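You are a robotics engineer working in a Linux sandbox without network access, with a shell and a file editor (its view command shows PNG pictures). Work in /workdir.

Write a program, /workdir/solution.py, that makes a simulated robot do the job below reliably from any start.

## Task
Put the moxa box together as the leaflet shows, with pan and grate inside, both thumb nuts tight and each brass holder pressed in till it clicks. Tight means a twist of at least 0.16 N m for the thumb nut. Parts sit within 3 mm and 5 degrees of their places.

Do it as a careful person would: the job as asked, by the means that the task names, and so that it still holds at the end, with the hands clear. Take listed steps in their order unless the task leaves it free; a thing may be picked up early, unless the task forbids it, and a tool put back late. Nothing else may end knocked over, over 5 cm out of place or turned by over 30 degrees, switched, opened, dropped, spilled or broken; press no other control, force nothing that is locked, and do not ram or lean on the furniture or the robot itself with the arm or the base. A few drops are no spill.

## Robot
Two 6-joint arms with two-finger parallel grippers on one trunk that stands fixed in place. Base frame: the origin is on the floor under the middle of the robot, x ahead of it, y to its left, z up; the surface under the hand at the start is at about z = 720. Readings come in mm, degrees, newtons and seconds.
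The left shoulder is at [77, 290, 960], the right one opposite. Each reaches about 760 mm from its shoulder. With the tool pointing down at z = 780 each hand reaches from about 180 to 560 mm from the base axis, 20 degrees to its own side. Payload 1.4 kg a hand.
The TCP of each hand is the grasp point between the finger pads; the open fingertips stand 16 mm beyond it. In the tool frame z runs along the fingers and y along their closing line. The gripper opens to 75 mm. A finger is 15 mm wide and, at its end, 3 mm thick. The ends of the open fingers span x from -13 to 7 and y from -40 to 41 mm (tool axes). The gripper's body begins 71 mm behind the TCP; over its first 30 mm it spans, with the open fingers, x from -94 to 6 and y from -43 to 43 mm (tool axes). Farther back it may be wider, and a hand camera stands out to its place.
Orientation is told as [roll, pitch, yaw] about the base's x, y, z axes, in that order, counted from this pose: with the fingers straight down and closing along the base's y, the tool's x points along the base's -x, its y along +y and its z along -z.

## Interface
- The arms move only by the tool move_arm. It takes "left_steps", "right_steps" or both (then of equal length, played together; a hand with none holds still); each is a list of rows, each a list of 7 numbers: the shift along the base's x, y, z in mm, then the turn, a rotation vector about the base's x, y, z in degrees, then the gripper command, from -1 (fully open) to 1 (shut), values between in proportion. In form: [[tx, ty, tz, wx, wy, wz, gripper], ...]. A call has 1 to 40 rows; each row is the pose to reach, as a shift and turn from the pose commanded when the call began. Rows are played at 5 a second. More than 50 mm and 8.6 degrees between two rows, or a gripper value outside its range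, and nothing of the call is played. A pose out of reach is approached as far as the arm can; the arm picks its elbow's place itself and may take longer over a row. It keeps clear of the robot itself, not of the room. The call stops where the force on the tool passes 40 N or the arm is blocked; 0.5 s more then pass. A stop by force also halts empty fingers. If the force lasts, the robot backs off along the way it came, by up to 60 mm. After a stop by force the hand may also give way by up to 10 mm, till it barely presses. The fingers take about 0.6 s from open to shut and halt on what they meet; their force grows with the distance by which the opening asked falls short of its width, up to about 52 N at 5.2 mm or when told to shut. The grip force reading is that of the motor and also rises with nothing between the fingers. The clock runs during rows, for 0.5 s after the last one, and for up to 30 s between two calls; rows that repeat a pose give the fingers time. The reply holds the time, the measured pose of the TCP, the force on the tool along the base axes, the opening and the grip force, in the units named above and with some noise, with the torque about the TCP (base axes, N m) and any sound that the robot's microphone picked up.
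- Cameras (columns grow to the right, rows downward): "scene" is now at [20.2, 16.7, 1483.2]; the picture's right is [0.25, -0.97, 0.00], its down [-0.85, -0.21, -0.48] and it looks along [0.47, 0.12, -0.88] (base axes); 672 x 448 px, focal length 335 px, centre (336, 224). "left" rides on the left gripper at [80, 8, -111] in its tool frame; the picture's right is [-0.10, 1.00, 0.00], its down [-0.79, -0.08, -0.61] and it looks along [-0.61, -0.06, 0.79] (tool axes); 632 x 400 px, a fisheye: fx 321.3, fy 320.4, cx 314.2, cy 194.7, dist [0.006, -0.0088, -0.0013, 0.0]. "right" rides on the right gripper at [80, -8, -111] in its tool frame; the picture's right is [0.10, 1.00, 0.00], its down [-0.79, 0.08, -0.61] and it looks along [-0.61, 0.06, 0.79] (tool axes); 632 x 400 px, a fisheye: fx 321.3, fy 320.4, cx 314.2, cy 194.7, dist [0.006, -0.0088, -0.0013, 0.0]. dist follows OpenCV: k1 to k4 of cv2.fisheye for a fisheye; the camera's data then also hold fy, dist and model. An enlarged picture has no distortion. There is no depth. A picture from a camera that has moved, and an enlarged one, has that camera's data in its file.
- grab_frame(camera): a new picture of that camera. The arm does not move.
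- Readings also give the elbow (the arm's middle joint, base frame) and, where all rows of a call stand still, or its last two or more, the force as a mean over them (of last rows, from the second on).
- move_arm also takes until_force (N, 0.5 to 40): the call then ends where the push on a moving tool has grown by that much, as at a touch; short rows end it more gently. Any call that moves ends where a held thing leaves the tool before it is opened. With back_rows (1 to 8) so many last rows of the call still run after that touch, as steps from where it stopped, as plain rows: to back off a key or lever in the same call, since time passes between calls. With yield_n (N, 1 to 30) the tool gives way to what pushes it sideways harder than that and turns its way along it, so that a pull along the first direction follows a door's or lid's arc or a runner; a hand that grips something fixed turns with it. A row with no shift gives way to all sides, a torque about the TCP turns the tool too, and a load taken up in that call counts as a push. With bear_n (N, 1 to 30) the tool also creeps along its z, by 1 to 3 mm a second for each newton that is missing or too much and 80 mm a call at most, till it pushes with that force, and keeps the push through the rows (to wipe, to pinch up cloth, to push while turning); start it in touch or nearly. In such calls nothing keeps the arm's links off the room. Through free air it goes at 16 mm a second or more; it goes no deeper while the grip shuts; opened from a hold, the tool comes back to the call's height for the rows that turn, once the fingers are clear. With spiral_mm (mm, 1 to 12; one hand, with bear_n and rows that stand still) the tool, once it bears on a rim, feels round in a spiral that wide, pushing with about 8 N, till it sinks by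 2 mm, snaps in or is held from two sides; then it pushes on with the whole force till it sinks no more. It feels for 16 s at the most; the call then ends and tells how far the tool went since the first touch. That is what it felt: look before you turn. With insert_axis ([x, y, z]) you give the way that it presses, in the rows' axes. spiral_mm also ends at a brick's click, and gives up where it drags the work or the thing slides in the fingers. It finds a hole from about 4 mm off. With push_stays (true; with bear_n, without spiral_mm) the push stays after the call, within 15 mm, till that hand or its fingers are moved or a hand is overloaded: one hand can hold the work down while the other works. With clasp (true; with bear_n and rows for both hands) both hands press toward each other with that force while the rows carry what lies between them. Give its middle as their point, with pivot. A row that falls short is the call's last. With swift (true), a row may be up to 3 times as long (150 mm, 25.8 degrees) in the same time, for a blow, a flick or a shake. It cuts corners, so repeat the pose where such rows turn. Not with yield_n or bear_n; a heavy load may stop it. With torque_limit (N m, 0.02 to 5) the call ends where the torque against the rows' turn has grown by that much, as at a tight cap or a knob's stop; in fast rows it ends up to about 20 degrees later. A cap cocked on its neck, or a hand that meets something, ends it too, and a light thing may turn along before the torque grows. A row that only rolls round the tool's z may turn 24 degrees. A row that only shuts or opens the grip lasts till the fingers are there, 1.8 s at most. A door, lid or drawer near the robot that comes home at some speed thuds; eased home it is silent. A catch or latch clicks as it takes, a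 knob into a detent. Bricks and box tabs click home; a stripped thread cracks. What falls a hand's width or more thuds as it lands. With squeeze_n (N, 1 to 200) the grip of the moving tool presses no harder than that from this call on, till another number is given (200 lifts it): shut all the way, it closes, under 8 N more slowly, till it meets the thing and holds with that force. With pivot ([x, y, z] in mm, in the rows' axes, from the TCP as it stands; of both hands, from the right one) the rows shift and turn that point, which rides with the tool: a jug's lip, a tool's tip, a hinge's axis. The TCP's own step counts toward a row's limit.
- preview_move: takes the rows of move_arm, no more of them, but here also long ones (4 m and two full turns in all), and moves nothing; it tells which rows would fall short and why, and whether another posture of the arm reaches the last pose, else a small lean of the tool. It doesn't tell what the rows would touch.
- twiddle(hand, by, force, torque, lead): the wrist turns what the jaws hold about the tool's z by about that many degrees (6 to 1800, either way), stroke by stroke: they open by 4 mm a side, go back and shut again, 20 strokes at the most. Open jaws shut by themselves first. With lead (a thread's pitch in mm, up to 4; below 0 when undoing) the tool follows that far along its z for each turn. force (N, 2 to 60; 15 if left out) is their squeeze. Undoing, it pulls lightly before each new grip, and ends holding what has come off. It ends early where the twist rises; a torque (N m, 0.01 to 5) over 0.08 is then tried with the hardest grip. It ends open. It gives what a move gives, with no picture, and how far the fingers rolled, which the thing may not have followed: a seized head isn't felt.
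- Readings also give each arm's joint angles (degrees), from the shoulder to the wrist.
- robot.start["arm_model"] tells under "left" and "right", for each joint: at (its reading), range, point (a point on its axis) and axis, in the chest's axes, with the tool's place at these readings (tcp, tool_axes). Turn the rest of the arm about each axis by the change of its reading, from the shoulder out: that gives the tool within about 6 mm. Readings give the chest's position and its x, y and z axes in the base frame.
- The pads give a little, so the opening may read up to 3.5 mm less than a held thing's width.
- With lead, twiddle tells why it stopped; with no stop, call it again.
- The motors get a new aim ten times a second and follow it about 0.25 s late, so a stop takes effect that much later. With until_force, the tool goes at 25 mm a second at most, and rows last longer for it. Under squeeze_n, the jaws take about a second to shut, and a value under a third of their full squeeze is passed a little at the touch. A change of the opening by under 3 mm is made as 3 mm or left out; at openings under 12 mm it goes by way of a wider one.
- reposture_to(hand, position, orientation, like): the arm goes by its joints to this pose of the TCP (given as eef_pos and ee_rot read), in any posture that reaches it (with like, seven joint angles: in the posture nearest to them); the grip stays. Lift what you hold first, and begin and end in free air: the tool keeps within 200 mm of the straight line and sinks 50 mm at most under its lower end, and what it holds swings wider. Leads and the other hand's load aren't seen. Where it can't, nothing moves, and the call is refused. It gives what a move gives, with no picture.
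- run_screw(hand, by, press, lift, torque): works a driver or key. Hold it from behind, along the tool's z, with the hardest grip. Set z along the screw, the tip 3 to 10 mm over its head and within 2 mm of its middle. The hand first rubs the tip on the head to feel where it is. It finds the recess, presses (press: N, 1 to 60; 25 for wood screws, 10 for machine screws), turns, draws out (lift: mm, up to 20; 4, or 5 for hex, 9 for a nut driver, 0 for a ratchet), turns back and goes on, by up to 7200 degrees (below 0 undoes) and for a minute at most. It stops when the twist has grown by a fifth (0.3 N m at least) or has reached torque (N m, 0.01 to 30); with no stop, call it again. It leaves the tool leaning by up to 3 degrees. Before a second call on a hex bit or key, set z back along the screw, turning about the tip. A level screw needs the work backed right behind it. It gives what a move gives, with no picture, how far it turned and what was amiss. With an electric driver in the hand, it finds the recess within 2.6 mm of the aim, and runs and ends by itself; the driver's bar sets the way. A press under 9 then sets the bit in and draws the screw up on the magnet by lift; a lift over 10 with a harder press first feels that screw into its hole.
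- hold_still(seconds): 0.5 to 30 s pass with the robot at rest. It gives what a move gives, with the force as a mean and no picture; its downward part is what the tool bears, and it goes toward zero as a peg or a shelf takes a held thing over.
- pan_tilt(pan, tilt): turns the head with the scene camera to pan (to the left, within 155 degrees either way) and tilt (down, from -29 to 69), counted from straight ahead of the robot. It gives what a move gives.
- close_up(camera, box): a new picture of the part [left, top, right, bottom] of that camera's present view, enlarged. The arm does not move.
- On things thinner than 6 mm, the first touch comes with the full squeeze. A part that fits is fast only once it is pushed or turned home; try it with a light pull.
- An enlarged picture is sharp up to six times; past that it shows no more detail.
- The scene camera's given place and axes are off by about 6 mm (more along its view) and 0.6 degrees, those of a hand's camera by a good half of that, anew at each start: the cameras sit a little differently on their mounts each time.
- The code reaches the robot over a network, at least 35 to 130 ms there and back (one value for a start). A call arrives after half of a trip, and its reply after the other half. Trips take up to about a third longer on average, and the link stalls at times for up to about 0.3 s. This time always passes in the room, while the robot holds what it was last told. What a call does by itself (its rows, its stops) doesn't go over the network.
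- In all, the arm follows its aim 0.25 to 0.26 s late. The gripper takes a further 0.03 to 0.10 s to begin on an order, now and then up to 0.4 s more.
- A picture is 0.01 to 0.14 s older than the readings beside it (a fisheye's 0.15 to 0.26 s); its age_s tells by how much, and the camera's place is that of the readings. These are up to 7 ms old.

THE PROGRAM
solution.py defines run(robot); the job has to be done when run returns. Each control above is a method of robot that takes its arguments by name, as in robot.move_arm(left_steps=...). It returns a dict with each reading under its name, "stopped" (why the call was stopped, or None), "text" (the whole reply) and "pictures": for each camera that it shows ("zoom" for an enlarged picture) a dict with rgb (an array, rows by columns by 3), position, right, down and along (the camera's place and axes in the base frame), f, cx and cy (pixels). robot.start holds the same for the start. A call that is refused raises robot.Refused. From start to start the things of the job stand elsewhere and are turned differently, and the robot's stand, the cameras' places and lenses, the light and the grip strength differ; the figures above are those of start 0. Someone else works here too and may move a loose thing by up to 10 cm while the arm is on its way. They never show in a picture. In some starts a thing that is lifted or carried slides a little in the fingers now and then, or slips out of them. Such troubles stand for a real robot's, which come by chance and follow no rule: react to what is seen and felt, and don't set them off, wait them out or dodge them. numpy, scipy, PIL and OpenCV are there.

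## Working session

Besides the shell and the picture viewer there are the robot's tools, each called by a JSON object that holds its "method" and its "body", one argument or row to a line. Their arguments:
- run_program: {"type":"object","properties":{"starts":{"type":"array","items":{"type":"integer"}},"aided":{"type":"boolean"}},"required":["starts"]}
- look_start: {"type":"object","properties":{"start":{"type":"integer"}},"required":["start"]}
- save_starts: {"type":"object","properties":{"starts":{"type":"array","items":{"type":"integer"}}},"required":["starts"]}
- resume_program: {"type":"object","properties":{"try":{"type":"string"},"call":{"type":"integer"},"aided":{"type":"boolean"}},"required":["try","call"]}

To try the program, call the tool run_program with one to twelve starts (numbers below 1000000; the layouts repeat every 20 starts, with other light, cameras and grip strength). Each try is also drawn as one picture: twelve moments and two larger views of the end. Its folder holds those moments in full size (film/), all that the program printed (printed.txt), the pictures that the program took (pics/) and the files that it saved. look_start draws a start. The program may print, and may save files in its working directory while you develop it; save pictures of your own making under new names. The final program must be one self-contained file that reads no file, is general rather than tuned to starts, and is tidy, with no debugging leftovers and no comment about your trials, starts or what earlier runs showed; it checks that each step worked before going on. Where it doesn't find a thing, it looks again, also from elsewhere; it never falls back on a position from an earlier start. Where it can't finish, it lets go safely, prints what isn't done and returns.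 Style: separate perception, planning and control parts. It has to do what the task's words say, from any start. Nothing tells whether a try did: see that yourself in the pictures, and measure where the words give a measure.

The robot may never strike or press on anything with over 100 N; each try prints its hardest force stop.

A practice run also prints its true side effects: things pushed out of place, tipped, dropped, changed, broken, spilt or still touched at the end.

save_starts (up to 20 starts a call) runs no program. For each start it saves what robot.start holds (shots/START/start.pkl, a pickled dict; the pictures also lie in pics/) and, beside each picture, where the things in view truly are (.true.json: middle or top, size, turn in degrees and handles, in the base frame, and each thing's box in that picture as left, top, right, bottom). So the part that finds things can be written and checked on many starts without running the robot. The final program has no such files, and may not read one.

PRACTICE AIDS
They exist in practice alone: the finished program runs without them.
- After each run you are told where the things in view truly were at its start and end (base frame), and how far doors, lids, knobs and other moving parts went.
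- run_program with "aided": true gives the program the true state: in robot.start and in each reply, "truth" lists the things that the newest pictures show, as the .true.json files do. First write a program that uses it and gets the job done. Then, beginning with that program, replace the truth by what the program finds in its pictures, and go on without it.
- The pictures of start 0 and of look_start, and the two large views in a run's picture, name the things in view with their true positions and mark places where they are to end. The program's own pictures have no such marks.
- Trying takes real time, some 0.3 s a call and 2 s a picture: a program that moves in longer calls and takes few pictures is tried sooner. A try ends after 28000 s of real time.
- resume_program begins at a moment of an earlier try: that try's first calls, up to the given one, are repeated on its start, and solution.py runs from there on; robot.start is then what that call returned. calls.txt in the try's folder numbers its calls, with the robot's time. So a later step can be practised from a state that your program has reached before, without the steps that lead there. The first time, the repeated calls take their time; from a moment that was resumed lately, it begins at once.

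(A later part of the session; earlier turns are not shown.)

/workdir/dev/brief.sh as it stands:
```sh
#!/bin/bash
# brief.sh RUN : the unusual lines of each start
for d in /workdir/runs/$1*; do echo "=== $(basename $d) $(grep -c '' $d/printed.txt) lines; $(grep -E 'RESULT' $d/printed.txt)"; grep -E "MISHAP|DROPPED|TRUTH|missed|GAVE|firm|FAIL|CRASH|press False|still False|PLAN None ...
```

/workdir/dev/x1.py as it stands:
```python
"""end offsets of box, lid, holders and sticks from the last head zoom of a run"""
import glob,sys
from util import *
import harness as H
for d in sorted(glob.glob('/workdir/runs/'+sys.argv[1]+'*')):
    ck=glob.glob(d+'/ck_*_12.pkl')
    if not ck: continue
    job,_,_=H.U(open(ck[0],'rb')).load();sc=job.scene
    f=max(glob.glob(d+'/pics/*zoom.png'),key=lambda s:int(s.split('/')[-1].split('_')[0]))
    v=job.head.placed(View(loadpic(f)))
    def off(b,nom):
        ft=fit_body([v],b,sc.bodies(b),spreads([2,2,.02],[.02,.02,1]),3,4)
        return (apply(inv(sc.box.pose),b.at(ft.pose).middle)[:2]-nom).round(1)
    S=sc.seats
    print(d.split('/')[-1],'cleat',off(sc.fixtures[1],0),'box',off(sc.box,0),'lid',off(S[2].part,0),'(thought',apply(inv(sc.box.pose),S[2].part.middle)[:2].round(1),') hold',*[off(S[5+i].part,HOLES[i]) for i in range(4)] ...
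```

```bash
cd /workdir; dev/brief.sh 046; grep -hE "leant|stopped|blocked|force" runs/046*/calls.log | grep -v until_force | cut -c1-260 | head -20; cd dev; python3 x1.py 046
```

```text
=== 046_start301 261 lines; [628 t1356] RESULT [1, 1, 1, 1, 1, 1, 1, 1, 1, 1, 1, 1, 1]
[204 t437] firm True 42 0.47
[294 t711] firm True 27 0.35
[347 t806] PLAN r holder [ 580. -164.] t0 g0.0 pick az57 ln25 c0.1+0.3 -> board az30 ln25 c0.2+0.5 bend82
[412 t928] PLAN l holder [304.  41.] t82 g1.3 pick az5 ln2 c0.1+0.2 -> board az-30 ln1 c3.6+0.4 bend61
[454 t1023] missed [2.2 2.5] next [ 0. -1.]
=== 046_start302 307 lines; [908 t1770] RESULT [1, 1, 1, 1, 1, 1, 1, 1, 1, 1, 1, 1, 1]
[234 t458] firm False 15 0.06
[249 t487] firm True 33 0.34
[342 t594] PLAN l mb nut [304. 199.] t33 g1.0 pick az7 ln13 c0.0+0.2 -> board az-120 ln-20 c0.4+0.4 bend66
[448 t924] firm True 12 0.36
[558 t1113] MISHAP the left arm was stopped: out of reach
[560 t1116] MISHAP the left arm was stopped: out of reach
[564 t1122] MISHAP the left arm was stopped: out of reach
[585 t1167] MISHAP the left arm was stopped: out of reach
[587 t1170] MISHAP the left arm was stopped: out of reach
[591 t1176] MISHAP the left arm was stopped: out of reach
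[604 t1200] pose False rest [0.  0.4 0.3] [-0.11  0.01 -0.03]
[610 t1215] MISHAP the left arm was stopped: out of reach
[612 t1218] MISHAP the left arm was stopped: out of reach
[639 t1274] MISHAP the left arm was stopped: out of reach
[641 t1277] MISHAP the left arm was stopped: out of reach
[645 t1282] MISHAP the left arm was stopped: out of reach
[665 t1322] MISHAP the left arm was stopped: out of reach
[667 t1325] MISHAP the left arm was stopped: out of reach
[671 t1330] MISHAP the left arm was stopped: out of reach
[886 t1727] pose False rest [-0.1 -0.2 -0.2] [ 0.02 -0.   -0.01]
   call 644 t1281.0 heard: thud
   call 670 t1329.0 heard: thud
=== 046_start305 241 lines; [600 t1216] RESULT [1, 1, 1, 1, 1, 1, 1, 1, 1, 1, 1, 1, 1]
[225 t462] firm True 42 0.42
[317 t741] firm True 27 0.35
[425 t918] missed [0.7 0.6] next [-1.  -0.5]
=== 046_start320 271 lines; [647 t1391] RESULT [1, 1, 1, 1, 1, 1, 1, 1, 1, 1, 1, 1, 1]
[203 t437] firm True 30 0.44
[215 t448] PLAN l mb nut [325. 205.] t89 g1.5 pick az1 ln14 c0.0+0.6 -> board az-30 ln6 c3.6+0.4 bend61
[319 t779] firm True 12 0.34
[411 t941] PLAN l holder [305.   7.] t82 g0.7 pick az-165 ln-2 c0.8+0.2 -> board az-60 ln-1 c3.4+0.4 bend100
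[473 t1060] PLAN r holder [ 362. -317.] t178 g0.7 pick az63 ln-30 c0.1+0.4 -> board az60 ln42 c3.9+0.5 bend53
[475 t1071] pose False rest [-0. -0. -0.] [-0.01  0.    0.  ]
[516 t1151] missed [ 1.  -0.1] next [-1.   0.5]
=== 046_start334 235 lines; [560 t1192] RESULT [1, 1, 1, 1, 1, 1, 1, 1, 1, 1, 1, 1, 1]
[203 t440] firm True 36 0.39
[293 t715] firm True 21 0.33
[539 t1150] pose False rest [-0.1 -0.2 -0. ] [ 0.   -0.03 -0.01]
=== 046_start338 284 lines; [708 t1482] RESULT [1, 1, 1, 1, 1, 1, 1, 1, 1, 1, 1, 1, 1]
[212 t460] firm True 24 0.39
[297 t719] firm False 15 0.02
[306 t739] firm True 15 0.36
[329 t777] pose False rest [ 0.  -0.1 -0. ] [0.02 0.02 0.01]
[337 t791] missed [1.8 2.4] next [ 0. -1.]
[357 t833] MISHAP the brass holder doesn't click
[404 t916] seated brass holder FAIL m0.00 n0 moved [0. 0. 0.] [ 0.  0. -0.] err[-0.8  0.2  0. ] tilt 0.0/0 yaw -90.0/-54.0
[425 t947] PLAN l holder [ 244. -240.] t180 g0.3 pick az-74 ln50 c0.0+0.4 -> board az-90 ln-35 c3.8+0.5 bend90
[489 t1068] PLAN r holder [ 329. -339.] t179 g0.7 pick az20 ln-29 c0.1+0.4 -> board az60 ln42 c3.8+0.5 bend42
[491 t1078] pose False rest [ 0. -0. -0.] [-0.01 -0.    0.03]
[645 t1370] MISHAP the right arm was stopped: stopped in row 10 (right hand): the held thing left the tool; the commanded pose is now the measured one
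[661 t1381] PLAN r  stick [ 577. -143.] t90 g0.9 pick az11 ln40 c0.0+0.8 -> board az60 ln40 c1.0+1.0 bend48
[669 t1413] MISHAP the right arm was stopped: stopped in row 23 (right hand): the held thing left the tool; the commanded pose is now the measured one
   call 645 t1369.8 measured one
   call 669 t1413.4 measured one
188 t411.6 left 21 {'torque_limit': 0.13} [566.2, 75.3, 828.5] [0.2, -46.3, -72.6] F [0.0, 1.0, 1.9] M [0.05, -0.12, -0.01] w 24.3 14.9 stopped in row 18 (left hand): the torque grew by the amount asked; the commanded pose is now the measured one stopped in ro
227 t444.8 left 23 {'torque_limit': 0.13} [565.3, 127.2, 824.4] [-3.1, -43.4, -84.2] F [0.0, 0.2, 2.4] M [0.04, -0.09, 0.0] w 24.1 14.6 stopped in row 22 (left hand): the torque grew by the amount asked; the commanded pose is now the measured one stopped in ro
# MISHAP the left arm was stopped: out of reach
# MISHAP the left arm was stopped: out of reach
# MISHAP the left arm was stopped: out of reach
# MISHAP the left arm was stopped: out of reach
# MISHAP the left arm was stopped: out of reach
# MISHAP the left arm was stopped: out of reach
# MISHAP the left arm was stopped: out of reach
# MISHAP the left arm was stopped: out of reach
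# MISHAP the left arm was stopped: out of reach
# MISHAP the left arm was stopped: out of reach
# MISHAP the left arm was stopped: out of reach
# MISHAP the left arm was stopped: out of reach
# MISHAP the left arm was stopped: out of reach
# MISHAP the left arm was stopped: out of reach
191 t417.1 left 21 {'torque_limit': 0.13} [565.9, 76.9, 828.4] [-2.8, -45.2, -86.0] F [2.0, 0.0, -0.6] M [0.01, -0.04, -0.02] w 23.6 13.6 stopped in row 21 (left hand): the torque grew by the amount asked; the commanded pose is now the measured one stopped in 
189 t417.0 left 22 {'torque_limit': 0.13} [570.2, 120.6, 820.8] [2.7, -42.8, -88.5] F [0.8, 0.5, 3.0] M [0.04, 0.05, -0.06] w 23.6 16.0 stopped in row 20 (left hand): the torque grew by the amount asked; the commanded pose is now the measured one stopped in ro
290 t706.5 left 24 {'torque_limit': 0.13} [566.2, 232.3, 827.0] [-1.1, -24.3, -43.1] F [1.7, 0.2, 2.1] M [-0.02, -0.05, -0.03] w 23.8 16.0 stopped in row 19 (left hand): the torque grew by the amount asked; the commanded pose is now the measured one stopped in
355 t828.9 left 14 {} [596.9, 111.2, 823.1] [-0.3, -28.8, -13.8] F [-2.1, 1.6, 1.9] M [-0.05, 0.01, 0.01] w 4.2 0.1 stopped in row 7 (left hand): the force on the tool passed its limit at 40 N (the readings are from after the stop); the commanded pose is now t
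046_start301 cleat [-0.1 -0.1] box [-1.  -0.8] lid [-1.7  1. ] (thought [ 0.2 -0.1] ) hold [-1.   0.9] [-1.1  1. ] [-1.4  0.9] [-1.3  0.7] stick [-2.3  0.2] [-2.4  0.1] [-3.1  0.1] [-2.3  0.7]
046_start302 cleat [-0.1  0.1] box [-1.4 -0.5] lid [0.1 1.4] (thought [-0.1 -0.2] ) hold [0.2 1.4] [1.1 1.7] [0.8 2.3] [0.  2.1] stick [-1.   1.1] [-0.6  0.8] [-0.2  1.6] [-1.8  1.7]
046_start305 cleat [-0.  -0.2] box [-0.9 -0.4] lid [-1.   1.1] (thought [-0.   0.2] ) hold [-0.4  1. ] [-0.1  1.3] [-0.3  1.5] [-0.7  1.3] stick [-1.6  0.2] [-1.5  0.2] [-1.4  0.4] [-2.3  0.8]
046_start320 cleat [-0.1 -0.1] box [-1.1 -0.3] lid [-1.9  2.1] (thought [0.1 0.3] ) hold [-0.9  2.1] [-1.   2.4] [-1.3  2.2] [-1.2  2.1] stick [-2.4  1.8] [-2.3  1.6] [-2.7  1.3] [-2.4  1.5]
046_start334 cleat [-0. -0.] box [-1.3 -0.5] lid [0.1 1.7] (thought [ 0.3 -0. ] ) hold [0.8 2.2] [0.7 2.3] [0.4 2.3] [0.5 2.1] stick [-0.5  2.1] [-0.5  2. ] [-0.8  1.3] [-1.6  1.2]
046_start338 cleat [ 0.1 -0.3] box [-0.8 -0.5] lid [0.1 0.8] (thought [0.2 0.2] ) hold [1.  0.8] [0.6 1. ] [0.4 0.7] [0.8 0.5] stick [-0.6  0.5] [-1.2  0.3] [-0.9  0.2] [-0.2 -0. ]
```

```bash
cd /workdir; cat src/60_control.py src/65_skills.py
```

```text
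# ======================================================================================
# Control: one arm
# ======================================================================================

class Mishap(Exception):
    """A step didn't work; the job looks again and goes on from what it then finds."""


@contextlib.contextmanager
def reported():
    """Tells of a mishap, and goes on."""
    try:
        yield
    except Mishap as mishap:
        print(mishap)


class Ear:
    """Follows by its sounds whether a catch has taken, or has let go again."""
    clicked = False

    def listen(self, reply):
        heard = str(reply.get("heard"))
        self.clicked = "snap" in heard or "click" in heard or self.clicked and "pop" not in heard


class Arm:
    """Moves an arm to true poses, allowing for its soft, sticky joints."""
    FRICTION = rad([0.1, 0.3, 0.13, 0.2, 0.15, 0.1])        # how far each joint stays behind its command
    EASE = (1, 0.8, 0.6, 0.45, 0.33, 0.24, 0.16, 0.1, 0.05, 0.02, 0)

    def __init__(self, robot, side, ear):
        self.robot, self.side, self.ear, self.linkage = robot, side, ear, Linkage(side)
        self.read(robot.start)
        self.commanded, self.opening = self.joints, self.width
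        self.adrift = False         # a stop leaves the robot's command unknown by some millimetres
        self.lag = np.zeros(6)      # the command less the reading, at the end of a descent
        self.setbacks = []          # tool poses at which the present step has failed before
        self.grip = self.held = None        # how it holds a part, and that part in the tool's axes
        self.model = Calibration(self.linkage,
                                 inv(self.linkage.tool(self.joints)) @ View(robot.start["pictures"][side]).given)
        self.camera = HandCamera(robot, self)

    def read(self, reply):
        R = Rotation.from_euler("xyz", reply[self.side + "_ee_rot"], degrees=True).as_matrix() @ DOWN
        self.joints = self.linkage.solve(pose(R, reply[self.side + "_eef_pos"]), stretch=True)
        self.width, self.reply = reply[self.side + "_width"], reply
        self.ear.listen(reply)

    def twist(self, about):
        """The torque with which the tool turns something clockwise about an upright axis, in N m."""
        force, torque = self.reply[self.side + "_contact_force"], self.reply[self.side + "_wrist_torque"]
        return torque[2] + np.cross(self.tool[:3, 3] - about, force)[2] / 1000

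    @property
    def tool(self):
        return self.model.tool(self.joints)

    @property
    def load(self):
        """The held part, where it now is."""
        return self.held and self.held.at(self.tool @ self.held.pose)

    def play(self, path, opening=None, **options):
        """Commands rows of joints. Returns why the robot stopped them, or None."""
        self.opening = float(np.clip(self.opening if opening is None else opening, 0, OPEN))
        path = [self.linkage.within_stops(q) for q in path]
        path = [q for a, b in zip([self.commanded, *path], path) for q in in_short_steps(self, a, b)]
        for first in range(0, len(path), 40):
            origin, chunk = self.linkage.tool(self.commanded), path[first:first + 40]
            steps = [step_between(origin, self.linkage.tool(q), origin[:3, 3]) for q in chunk]
            rows = [[*map(float, np.r_[step[:3], deg(step[3:]), 1 - 2 * self.opening / OPEN])] for step in steps]
            try:
                self.read(self.robot.move_arm(**{self.side + "_steps": rows}, **options))
            except self.robot.Refused as refusal:
                return str(refusal)
            stopped = self.reply["stopped"] or ("out of reach" if "out of reach" in self.reply["text"] else None)
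            self.commanded = self.joints if stopped else chunk[-1]
            if stopped:
                self.adrift = True
                return stopped
        return None

    def run(self, path, opening=None, **options):
        """Plays rows that nothing should stop."""
        stopped = self.play(path, opening, **options)
        if stopped:
            raise Mishap(f"the {self.side} arm was stopped: {stopped}")

    def resume(self):
        """After a stop, and in free air: gives the robot a command that is known again."""
        if self.adrift:
            T = self.linkage.tool(self.commanded)
            angles = Rotation.from_matrix(T[:3, :3] @ DOWN).as_euler("xyz", degrees=True)
            try:
                self.read(self.robot.reposture_to(hand=self.side, position=T[:3, 3].tolist(),
                                                  orientation=angles.tolist(),
                                                  like=self.reply[self.side + "_joint angles"]))
                self.adrift = False
            except self.robot.Refused:
                self.commanded = self.joints

    def through(self, corners, speed=1.0):
        """Rows from the present command through these joints."""
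        corners = [self.commanded, *corners]
        return [q for a, b in zip(corners, corners[1:]) if norm(b - a) > 1e-4 for q in ramp(self, a, b, speed)]

    def command(self, T):
        """The command that brings the tool down to a true pose."""
        q = self.model.joints(T)
        if q is None:
            raise Mishap(f"a pose is out of the {self.side} arm's reach")
        if self.held:
            q = self.pushing(q, apply(T, self.held.middle), np.r_[WEIGHTS[self.held.shape] * UP, 0, 0, 0])
        return q + self.lag

    def travel(self, T, bodies, opening=None):
        """Goes to a pose by a clear path, and comes to rest."""
        width = max(self.width, opening or 0)
        path = self.through(route(self, self.command(T) - self.lag, width, bodies))
        self.run([*path, *[path[-1] if path else self.commanded] * 2], opening)

    def rise(self, by):
        """Goes straight up from where the tool is, slowly at first."""
        start, height = self.joints, self.tool[2, 3]
        kept = (self.commanded - start) * [1, 0, 0, 0, 1, 1]
        steps = [step for step in (3, 7, 12, 18, 26, 36, 48, 63, 80, 100) if step < by - 2]
        path = itertools.accumulate((*steps, by, by), lambda q, step: lifted(self, q, height + step), initial=start)
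        self.run(self.through([start + kept])[:-1] + [q + kept for q in path])

    def settle(self, T, point, bodies, tolerance=0.6, tries=3):
        """Eases down on a pose from just above it, till a point that rides with the tool is true."""
        lead = run_up(self, self.command(T) - self.lag, bodies)
        self.lag = -np.sign(lead) * self.FRICTION
        for _ in range(tries):
            goal = self.command(T)
            self.run(self.through([goal + lead], 0.5) + [goal + share * lead for share in self.EASE])
            error = step_between(self.tool, T, point)
            if max(norm(error[:2]), abs(error[2]) / 2, 60 * norm(error[3:])) < tolerance:
                break
            miss = self.model.joints(T) - self.joints
            self.lag = np.clip(self.lag + miss - 0.5 * miss.clip(-rad(0.4), rad(0.4)), -rad(3), rad(3))
        return error

    def descend(self, T, depth, step=3.0):
        """Rows that go straight down from a pose."""
        count = int(np.ceil(depth / step))
        return [self.command(shifted(T, -UP * depth * (k + 1) / count)) for k in range(count)]

    def pushing(self, q, point, wrench):
        """The command that makes the tool push and twist (N, N mm) at a point, where it is held at q."""
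        return q + self.linkage.jacobian(q, point).T @ wrench / self.linkage.STIFFNESS

    def shut(self, squeeze):
        self.run([self.commanded] * (3 if squeeze > 100 else 6), 0.0, squeeze_n=squeeze)

    def open(self, opening):
        self.held = self.grip = None
        self.run([self.commanded] * 3, opening)

    def close_on(self, shape, grip, hold):
        """Notes a part that lay at hold (tool axes) before the pads took it into their middle."""
        axis = hold[:3, 2]
        on_pads = hold[:3, 3] + axis * (((0, 0, 9) - hold[:3, 3]) @ axis)
        hold = shifted(turned(hold, rot_between(axis, unit(axis * [1, 0, 1])), on_pads), -on_pads * [0, 1, 0])
        self.grip, self.held = replace(grip, hold=hold), Body(shape, hold)
        self.check_grip()

    def hold(self, part):
        """Notes where the held part was seen."""
        self.held = part.at(inv(self.tool) @ part.pose)
        self.grip = replace(self.grip, hold=self.held.pose)

    @contextlib.contextmanager
    def trying(self, T):
        """Notes a tool pose as a setback if what is done there fails."""
        try:
            yield
        except Mishap:
            self.setbacks.append(T)
            raise

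    def spans(self, handle):
        """Whether the fingers are as far apart as they are on a handle; their pads give a little."""
        return -4.5 < self.width - handle.width < 2.5

    def check_grip(self):
        if not self.spans(self.grip.handle):
            raise Mishap(f"the {self.held.shape.name} isn't in the fingers as it should be")


# ======================================================================================
# Control: taking, setting down and seating parts
# ======================================================================================

def look(scene, arm):
    """Takes a picture with a hand's camera, and learns from it where the hand is."""
    whole = arm.camera.frame()
    arm.camera.learn_pose([whole], scene, arm.load)
    return whole


def close_in(scene, arm, T, clear):
    """Brings the open fingers down on either side of a part, from some height over a pose."""
    above = shifted(T, UP * clear)
    arm.settle(above, above[:3, 3], scene.bodies(), 1.0)
    arm.run([*arm.descend(above, clear, 4), arm.command(T)])
    miss = arm.tool[:3, 3] - T[:3, 3]
    if norm(miss[:2]) < 4 and 1.5 < abs(miss[2]) < 8:       # friction in the joints accounts for that much
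        arm.run([arm.command(shifted(T, -UP * miss[2]))] * 2)
    if norm(miss[:2]) > 4 or arm.tool[2, 3] > T[2, 3] + 4:
        raise Mishap(f"the {arm.side} fingers met something on their way down")


def hover(scene, way):
    """Goes to where the hand's camera sees a part and the open fingers are over it; returns the picture."""
    above = shifted(way.pick.tool, UP * (tips_clear(way.pick.tool, way.part) + 28))
    way.arm.travel(above, scene.bodies(), way.pick.width)
    return look(scene, way.arm)


def take(scene, way):
    """Picks a loose part up as planned, after a close look at it."""
    arm, grip = way.arm, way.grip
    part = find_again(scene, arm.camera, hover(scene, way), way.part)
    if not part:
        scene.dismiss(way.part)
        raise Mishap(f"the {way.part.shape.name} isn't where it was")
    del scene.loose[way.part]
    scene.loose[part] = CONFIRMED
    if way.seat and scene.sits_in(way.seat, part):
        raise Mishap(f"the {part.shape.name} is in its seat already")
    T = grip.tool(part, grip.spin_of(part, way.pick.tool))
    change = step_between(way.pick.tool, T, T[:3, 3])
    if norm(change[:3]) > 12 or norm(change[3:]) > rad(15) or hand_gaps(T, way.pick.width, scene.bodies()).min() < 0:
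        raise Mishap(f"the {part.shape.name} lies otherwise than it seemed")
    close_in(scene, arm, T, tips_clear(T, part))
    hold = inv(arm.tool) @ part.pose
    del scene.loose[part]
    arm.shut(grip.handle.squeeze)
    arm.close_on(part.shape, grip, hold)
    way.pick.tool = T


def measure_held(scene, arm, *with_it):
    """Looks how the part sits in the hand; returns the views, which show the other bodies too."""
    whole = look(scene, arm)
    part = see_held(scene, arm, [whole], [(2, 0), (4, 0), (4, 12), (4, 24)])
    if part:
        arm.hold(part)
    views = close_views(arm.camera, whole, arm.load, *with_it)
    part = see_held(scene, arm, views, [(2, 0)])
    if not part:
        raise Mishap(f"the {arm.held.shape.name} doesn't show in the hand")
    arm.hold(part)
    return views


def aim(scene, arm, seat, near):
    """The tool's pose at which the held part is in its seat."""
    goal = arm.grip.handle.turn(scene.goal(seat))
    spin = arm.grip.spin_of(goal, near)
    return arm.grip.tool(goal, spin if goal.shape.round else np.pi * round(spin / np.pi))


FEELS = 16                      # how often the mouth of a seat is felt for


def drift_at(arm, T):
    """How much farther out than a hand at rest a descending one runs."""
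    return 1.2 * unit((T[:3, 3] - arm.linkage.base) * [1, 1, 0])


def enter(scene, arm, seat, near):
    """Brings the held part down into its seat; where it lands on the rim, it tries a little aside."""
    arm.travel(shifted(aim(scene, arm, seat, near), UP * seat.hover), scene.bodies())
    arm.check_grip()
    misses, drift = [], drift_at(arm, near)
    for k in range(FEELS):
        measure_held(scene, arm, scene.goal(seat))
        home, feel = aim(scene, arm, seat, near), next_feel(misses)
        foot = apply(inv(home), scene.goal(seat, seat.proud).pose[:3, 3])
        above = shifted(home, feel - drift + UP * (seat.depth + 4))
        arm.settle(above, apply(above, foot), scene.bodies(), *((1.0, 2) if k else (0.6, 3)))
        short = lower(arm, shifted(home, feel - drift + UP * seat.proud), seat.depth - seat.proud)
        arm.check_grip()
        if short < -4.5 and seat.shape is STICK:
            raise Mishap("the moxa stick has swung aside in the fingers")
        if short < 2.5:
            return
        landed = (apply(arm.tool, foot) - apply(home, foot)) * [1, 1, 0]
        misses += [feel, landed]
        if norm(landed - feel) < 2.5:       # else it has slid along the rim
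            drift += 0.4 * (landed - feel)
        arm.rise(max(above[2, 3] - arm.tool[2, 3], 4) + 14)
    raise Mishap(f"the {seat.shape.name} doesn't go in")


def lower(arm, T, rim=0.0):
    """Goes straight down to a pose, in stages, till the held part rests; returns how far short it stays.

    Once the part is past a rim, at some height over the pose, it may be pushed harder.
    """
    aimed_at = arm.tool[2, 3] - T[2, 3]
    while aimed_at > -6:
        stage = min(13, aimed_at + 6)
        arm.run(arm.descend(shifted(T, UP * aimed_at), stage, 2.2))
        aimed_at, short = aimed_at - stage, arm.tool[2, 3] - T[2, 3]
        if short > aimed_at + (5.5 if short > max(rim - 4, 2.5) else 12):
            break
    return arm.tool[2, 3] - T[2, 3]


def let_go(arm, width, rise):
    """Eases the arm, opens the fingers a little from a width and goes straight up."""
    arm.run(arm.through([arm.joints]))
    arm.open(width + 2 * RELEASE_GAP)
    arm.rise(rise)


def look_at_seat(scene, arm, seat):
    """The part in or at a seat as it shows from over it, and from higher up if it seems amiss; or None."""
    seen = see_seated(scene, arm.camera, look(scene, arm), seat)
    if not seen or not scene.sits_in(seat, seen):
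        arm.rise(25)
        seen = see_seated(scene, arm.camera, look(scene, arm), seat)
    return seen


def set_down(scene, arm, T):
    """Leaves the held part on what is under it, with the tool about at a pose."""
    arm.travel(shifted(T, UP * (55 if arm.held.shape is STICK else 30)), scene.bodies())
    above = shifted(T, UP * 8)
    arm.settle(above, above[:3, 3], scene.bodies(), 2.0, 2)
    lower(arm, T)
    let_go(arm, arm.grip.handle.width, max(tips_clear(arm.tool, arm.load), 15) + 25)


def put_down(scene, arm):
    """Lowers the held part onto whatever is right under it."""
    skin = arm.load.skin
    lower(arm, shifted(arm.tool, -UP * (skin[:, 2] - scene.heights(skin)).min()))


def stage(scene, way):
    """Sets the held part down on the board, from where it is easier to take."""
    arm, planned = way.arm, way.part.at(way.drop.tool @ way.grip.hold)
    arm.travel(shifted(way.drop.tool, UP * 30), scene.bodies())
    arm.check_grip()
    measure_held(scene, arm)
    lowest = apply(way.drop.tool, arm.held.skin)[:, 2].min()
    set_down(scene, arm, shifted(way.drop.tool, UP * (planned.skin[:, 2].min() - lowest)))


# ======================================================================================
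# Control: pressing a holder in, and tightening a nut
# ======================================================================================

PRESSES = (11, 18, 22, 26, 30, 34, 37)
LIGHT_SQUEEZE = 17              # the pads then slip on a nut before its thread comes to harm
SEATED_TWIST, LEAST_TWIST, FIRM_TWIST = 0.13, 0.24, 0.33        # N m


def press(scene, way):
    """Presses a holder home with the fingertips in its mouth, harder each time till it clicks.

    The holder isn't gripped for this, since a grip could lever it out of its catch again.
    """
    arm, T = way.arm, shifted(way.pick.tool, -drift_at(way.arm, way.pick.tool))
    above = shifted(T, UP * tips_clear(T, way.part))
    arm.settle(above, apply(above, WEDGE), scene.bodies(), 1.5, 2)
    if lower(arm, T) > 6.5:
        raise Mishap("the fingertips miss the brass holder's mouth")
    for force in PRESSES:
        rest = arm.joints
        hard = arm.pushing(rest, apply(arm.tool, WEDGE), np.r_[-force * UP, 0, 0, 0])
        if arm.play([*arm.through([hard], 0.6), hard, hard, hard, *ramp(arm, hard, rest, 0.8)]) or arm.ear.clicked:
            break
    arm.run([*arm.through([arm.joints]), arm.joints, arm.joints], 0.0)
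    arm.rise(tips_clear(arm.tool, way.part) + 25)
    way.seat.fast = arm.ear.clicked
    if not way.seat.fast:
        raise Mishap("the brass holder doesn't click")


def round_nut(way, angles, push=0.0):
    """Rows that turn the hand clockwise about a nut's axis, by these angles from where a stroke begins."""
    arm, about = way.arm, way.part.middle
    return [arm.pushing(arm.command(turned(way.pick.tool, rot_z(-angle), about)), about, np.r_[-push * UP, 0, 0, 0])
            for angle in angles]


def twist_firmly(way, sweep):
    """Twists a nut in small steps with the full grip. Returns the twist that it bore, and how far the hand turned."""
    twists = [0.0]
    way.arm.shut(200)
    for angle in np.arange(rad(3), min(sweep, rad(48)), rad(3)):
        way.arm.run(round_nut(way, [angle] * 4))
        twists.append(way.arm.twist(way.part.middle))
        borne = np.mean(sorted(twists)[-2:])
        if borne > FIRM_TWIST or angle > rad(14) and borne < 0.08:
            break
    return borne, angle


def screw_down(way):
    """Runs a nut down its stud, stroke by stroke, till it is tight; the open fingers are round it."""
    arm, seat, sweep, bearing, borne = way.arm, way.seat, way.turn_to(way.drop.tool), None, 0.0
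    for _ in range(int(2 * np.pi * (seat.proud / PITCH + 2) / sweep) + 4):
        before, (borne, angle) = borne, twist_firmly(way, sweep) if bearing or not seat.proud else (0.0, 0.0)
        if borne > FIRM_TWIST or min(before, borne) > LEAST_TWIST:
            return
        arm.shut(LIGHT_SQUEEZE)
        if not arm.spans(way.grip.handle):
            raise Mishap("the thumb nut isn't between the fingers")
        stroke = np.linspace(angle, sweep, 2 + int((sweep - angle) / rad(7.5)))
        limit = {"torque_limit": SEATED_TWIST} if seat.proud < 0.6 * PITCH else {}
        bearing = arm.play(round_nut(way, stroke, 2.0) + round_nut(way, [sweep] * 2), **limit)
        if bearing and "torque" not in bearing:
            raise Mishap(f"the {arm.side} arm was stopped: {bearing}")
        angle = way.turn_to(arm.tool)
        seat.turned += angle
        back = round_nut(way, np.linspace(angle, 0, 2 + int(abs(angle) / rad(7.5))))
        arm.run([back[0], back[0], *back, back[-1]], way.pick.width)
        if arm.adrift:
            arm.commanded = (arm.commanded + arm.joints + arm.lag) / 2
    raise Mishap("the thumb nut doesn't come tight")


def tighten(scene, way):
    """Takes a nut that is on its stud, screws it tight and lets go."""
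    arm, seat = way.arm, way.seat
    close_in(scene, arm, way.pick.tool, tips_clear(way.pick.tool, seat.part))
    screw_down(way)
    seat.fast = True
    let_go(arm, way.grip.handle.width, tips_clear(arm.tool, seat.part) + 25)
```

```bash
cd /workdir; awk -F'[][ ]' '$2>=535 && $2<=700' runs/046_start302/printed.txt | cut -c1-190; awk '$1>=548 && $1<=566' runs/046_start302/calls.log | cut -c1-330
```

```text
[539 t1080] press True 0.0
[540 t1080] pose True rest [-0.4 -1.4  0.2] [ 0.08 -0.11  0.1 ]
[541 t1080] seated brass holder OK m0.75 n116 moved [ 0.7 -0.1  1. ] [ 0.2 -0.3 -0. ] err[-0.5 -1.3  1. ] tilt 0.3/0 yaw -90.0/38.0
[542 t1085] FILLED brass holder
[542 t1085] CHECKPOINT 6
[550 t1085] survey 6 ['lder[297. 117.]t0:0.60']
[550 t1085] PLAN l holder [ 293. -240.] t0 g0.3 pick az-75 ln35 c0.0+0.3 -> seat az-15 ln35 c0.2+1.0 bend90
[552 t1100] pose True rest [-0.4  0.4  0.3] [-0.1   0.01 -0.02]
[553 t1100] find brass holder OK m0.78 n137 moved [-0.6 -0.4  0.9] [-0.3  0.4 -0. ] err[-1.  -0.5  0.8] tilt 0.3/0 yaw -90.4/-21.0
[554 t1104] settle [ 0.1 -0.2 -0.2] [0.1 0.2 0.2] lag [ 0.1  0.3  0.1 -0.2 -0.2 -0.1]
[558 t1113] MISHAP the left arm was stopped: out of reach
[560 t1116] MISHAP the left arm was stopped: out of reach
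[561 t1118] lower short 72.0 [-2.7  4.3]
[564 t1122] MISHAP the left arm was stopped: out of reach
[575 t1130] survey 6 ['lder[297. 117.]t0:0.62']
[575 t1130] PLAN l holder [ 295. -242.] t0 g0.3 pick az-84 ln35 c0.0+0.4 -> seat az30 ln35 c0.3+1.0 bend82
[577 t1146] pose True rest [0.1 0.6 0.5] [-0.2   0.01 -0.06]
[578 t1146] find brass holder OK m0.77 n136 moved [-0.5 -0.4  0.9] [-0.5  0.6 -0. ] err[-1.1 -0.9  0.8] tilt 0.4/0 yaw -90.4/-21.0
[581 t1157] settle [-0.4  0.6 -0. ] [-0.   0.   0.2] lag [ 0.1  0.3 -0.  -0.2 -0.3 -0.1]
[585 t1167] MISHAP the left arm was stopped: out of reach
[587 t1170] MISHAP the left arm was stopped: out of reach
[588 t1172] lower short 81.3 [-2.5  3.9]
[591 t1176] MISHAP the left arm was stopped: out of reach
[602 t1183] survey 6 ['lder[297. 117.]t1:0.60']
[602 t1183] PLAN l holder [ 295. -243.] t0 g0.3 pick az-100 ln35 c0.1+0.3 -> seat az-60 ln35 c0.4+1.0 bend74
[604 t1200] pose False rest [0.  0.4 0.3] [-0.11  0.01 -0.03]
[605 t1200] find brass holder OK m0.79 n138 moved [ 0.5 -0.2  1. ] [-0.4  0.4  0. ] err[-0.2 -0.4  1. ] tilt 0.3/0 yaw -90.4/-18.0
[606 t1205] settle [ 0.1 -0.4  1.6] [-0.   0.1 -0.1] lag [ 0.1  0.3  0.1 -0.2 -0.2 -0.1]
[610 t1215] MISHAP the left arm was stopped: out of reach
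[612 t1218] MISHAP the left arm was stopped: out of reach
[617 t1227] lower short 42.7 [-2.5  3.9]
[631 t1240] survey 6 ['lder[297. 117.]t0:0.62']
[631 t1240] PLAN l holder [ 299. -247.] t0 g0.3 pick az-91 ln35 c0.0+0.3 -> seat az75 ln35 c0.7+1.0 bend50
[633 t1258] pose True rest [0.3 0.3 0.1] [-0.31  0.03 -0.01]
[634 t1258] find brass holder OK m0.79 n137 moved [ 0.1 -0.8  0.7] [-0.5  0.6 -0. ] err[-0.6 -0.9  0.7] tilt 0.4/0 yaw -90.4/-18.0
[635 t1263] settle [ 0.4 -0.7  1. ] [-0.2 -0.   0.1] lag [ 0.1  0.3  0.1 -0.2 -0.2 -0.1]
[639 t1274] MISHAP the left arm was stopped: out of reach
[641 t1277] MISHAP the left arm was stopped: out of reach
[642 t1279] lower short 82.3 [-2.1  3.2]
[645 t1282] MISHAP the left arm was stopped: out of reach
[656 t1290] survey 6 ['lder[297. 117.]t0:0.63']
[656 t1290] PLAN l holder [ 300. -249.] t0 g0.3 pick az-95 ln35 c0.0+0.2 -> seat az-90 ln35 c0.9+1.0 bend50
[658 t1306] pose True rest [ 0.8  0.2 -0.1] [-0.43  0.08 -0.08]
[659 t1306] find brass holder OK m0.79 n137 moved [ 0.6 -0.9  0.6] [-0.5  0.6 -0. ] err[ 0.3 -0.9  0.5] tilt 0.6/0 yaw -90.4/-23.0
[660 t1311] settle [-0.3 -0.3  1.5] [-0.2  0.  -0.2] lag [ 0.1  0.3  0.1 -0.2 -0.2 -0.1]
[665 t1322] MISHAP the left arm was stopped: out of reach
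[667 t1325] MISHAP the left arm was stopped: out of reach
[668 t1327] lower short 85.6 [-1.9  3.5]
[671 t1330] MISHAP the left arm was stopped: out of reach
[682 t1338] survey 6 ['lder[297. 117.]t0:0.60']
[682 t1338] PLAN l holder [ 302. -253.] t0 g0.5 pick az-80 ln55 c0.0+0.2 -> seat az0 ln55 c1.1+1.0 bend113
[684 t1355] pose True rest [0.2 0.7 0.3] [-0.18 -0.04  0.15]
[685 t1355] find brass holder OK m0.83 n148 moved [-0.5 -0.5  0.9] [-0.6  0.6 -0. ] err[-0.4 -0.8  0.8] tilt 0.5/0 yaw -90.4/-26.0
[686 t1361] settle [-0.8 -0.3 -1. ] [-0.3  0.2  0.3] lag [-0.1  0.3 -0.1 -0.2  0.2 -0.1]
[691 t1374] pose True rest [-0.1 -1.7  0.1] [ 0.08 -0.03 -0.03]
[691 t1374] held brass holder OK m0.64 n40 moved [ 1.  -0.1  0.6] [-0.1  3.  -0. ] err[ 0.5 -1.5  0.1] tilt 2.3/0 yaw -11.0/54.0
[692 t1374] held brass holder OK m0.64 n192 moved [-1.   0.1  0.4] [ 0.3 -2.2  0. ] err[-0.5 -1.4  0.5] tilt 0.5/0 yaw -10.9/54.0
[695 t1385] settle [-0.5  0.1 -1.1] [-0.2  0.  -0. ] lag [ 0.1  0.4  0.1  0.2 -0.1 -0.1]
[698 t1389] lower short -0.3 [-2.6 -0.5]
548 close_up {'camera': 'scene', 'box': [271, 241, 383, 316]}
549 close_up {'camera': 'scene', 'box': [256, 157, 368, 232]}
550 close_up {'camera': 'scene', 'box': [282, 163, 394, 237]}
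551 t1099.5 left 33 {} [299.3, -226.0, 811.3] [-1.9, -35.7, -71.1] F [0.4, 0.1, 0.3] M [0.03, 0.06, -0.02] w 43.3 0.2 
552 grab_frame {'camera': 'left'}
553 close_up {'camera': 'left', 'box': [204, 0, 415, 210]}
554 t1104.0 left 13 {} [296.8, -227.5, 779.9] [-2.0, -35.5, -71.0] F [0.1, 0.5, 0.6] M [0.01, 0.0, 0.02] w 43.3 0.0 
555 t1105.7 left 5 {} [296.9, -227.1, 765.1] [-2.0, -35.3, -70.9] F [-0.5, 0.6, 1.8] M [-0.01, 0.01, -0.01] w 43.3 0.0 
556 t1107.1 left 3 {'squeeze_n': 200} [296.5, -227.3, 765.0] [-2.2, -35.3, -70.8] F [-0.3, 0.6, 0.9] M [-0.05, 0.01, -0.02] w 29.4 51.1 
557 t1109.7 left 10 {} [296.4, -223.4, 802.8] [-2.3, -34.4, -70.7] F [0.8, -0.1, -0.6] M [-0.03, 0.02, -0.03] w 29.4 50.9 
558 t1113.2 left 21 {} [295.8, -224.0, 838.4] [-2.4, -34.2, -70.8] F [-0.2, 0.2, -1.5] M [-0.02, -0.02, -0.02] w 29.4 51.2  left hand out of reach, approached as far as the arm can: row 2 (row 2: the arm would meet the other arm; short by 28.0 mm and 0.0 degrees)
559 t1114.8 left 5 {} [296.5, -223.9, 838.5] [-2.3, -34.2, -70.8] F [0.2, 0.4, -1.3] M [-0.01, 0.02, -0.01] w 29.4 50.8 
560 t1116.2 left 10 {} [297.2, -223.4, 839.2] [-2.3, -34.2, -70.7] F [0.8, -0.9, -1.2] M [0.03, 0.02, -0.03] w 29.4 51.1  left hand out of reach, approached as far as the arm can: row 4 (row 4: the arm would meet the other arm; short by 6.0 mm and 0.0 degrees)
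561 t1118.0 left 6 {} [299.8, -227.8, 836.6] [-2.3, -35.6, -70.7] F [-0.2, 0.5, -0.5] M [-0.01, -0.01, 0.03] w 29.4 50.8 
562 t1119.3 left 2 {} [300.4, -228.0, 838.9] [-2.3, -35.7, -70.7] F [1.4, -4.4, -0.3] M [0.06, 0.0, -0.01] w 29.4 51.1 
563 t1120.7 left 3 {} [300.3, -228.1, 838.8] [-2.3, -35.7, -70.7] F [0.4, 0.1, 0.7] M [-0.01, 0.0, -0.01] w 37.4 0.0 
564 t1122.1 left 11 {} [300.9, -230.0, 842.7] [-2.2, -36.0, -70.7] F [0.1, -1.5, -0.1] M [0.01, 0.02, -0.01] w 37.4 0.1  left hand out of reach, approached as far as the arm can: row 4 (row 4: the arm would meet the other arm; short by 6.0 mm and 0.0 degrees)
565 t1128.9 left 30 {} [245.5, 528.5, 1033.5] [0.9, -8.5, 22.6] F [-0.2, -1.4, 0.2] M [0.02, -0.01, 0.02] w 37.4 0.1 
566 reposture_to {'hand': 'left', 'position': [244.1182687352087, 530.2696158399255, 1032.08389700562], 'orientation': [1.2027938509837217, -8.53445177382699, 22.356086412685126], 'like': [-48.9, 7.3, 0.0, 83.6, 81.0, 87.0, -26.0]}
```

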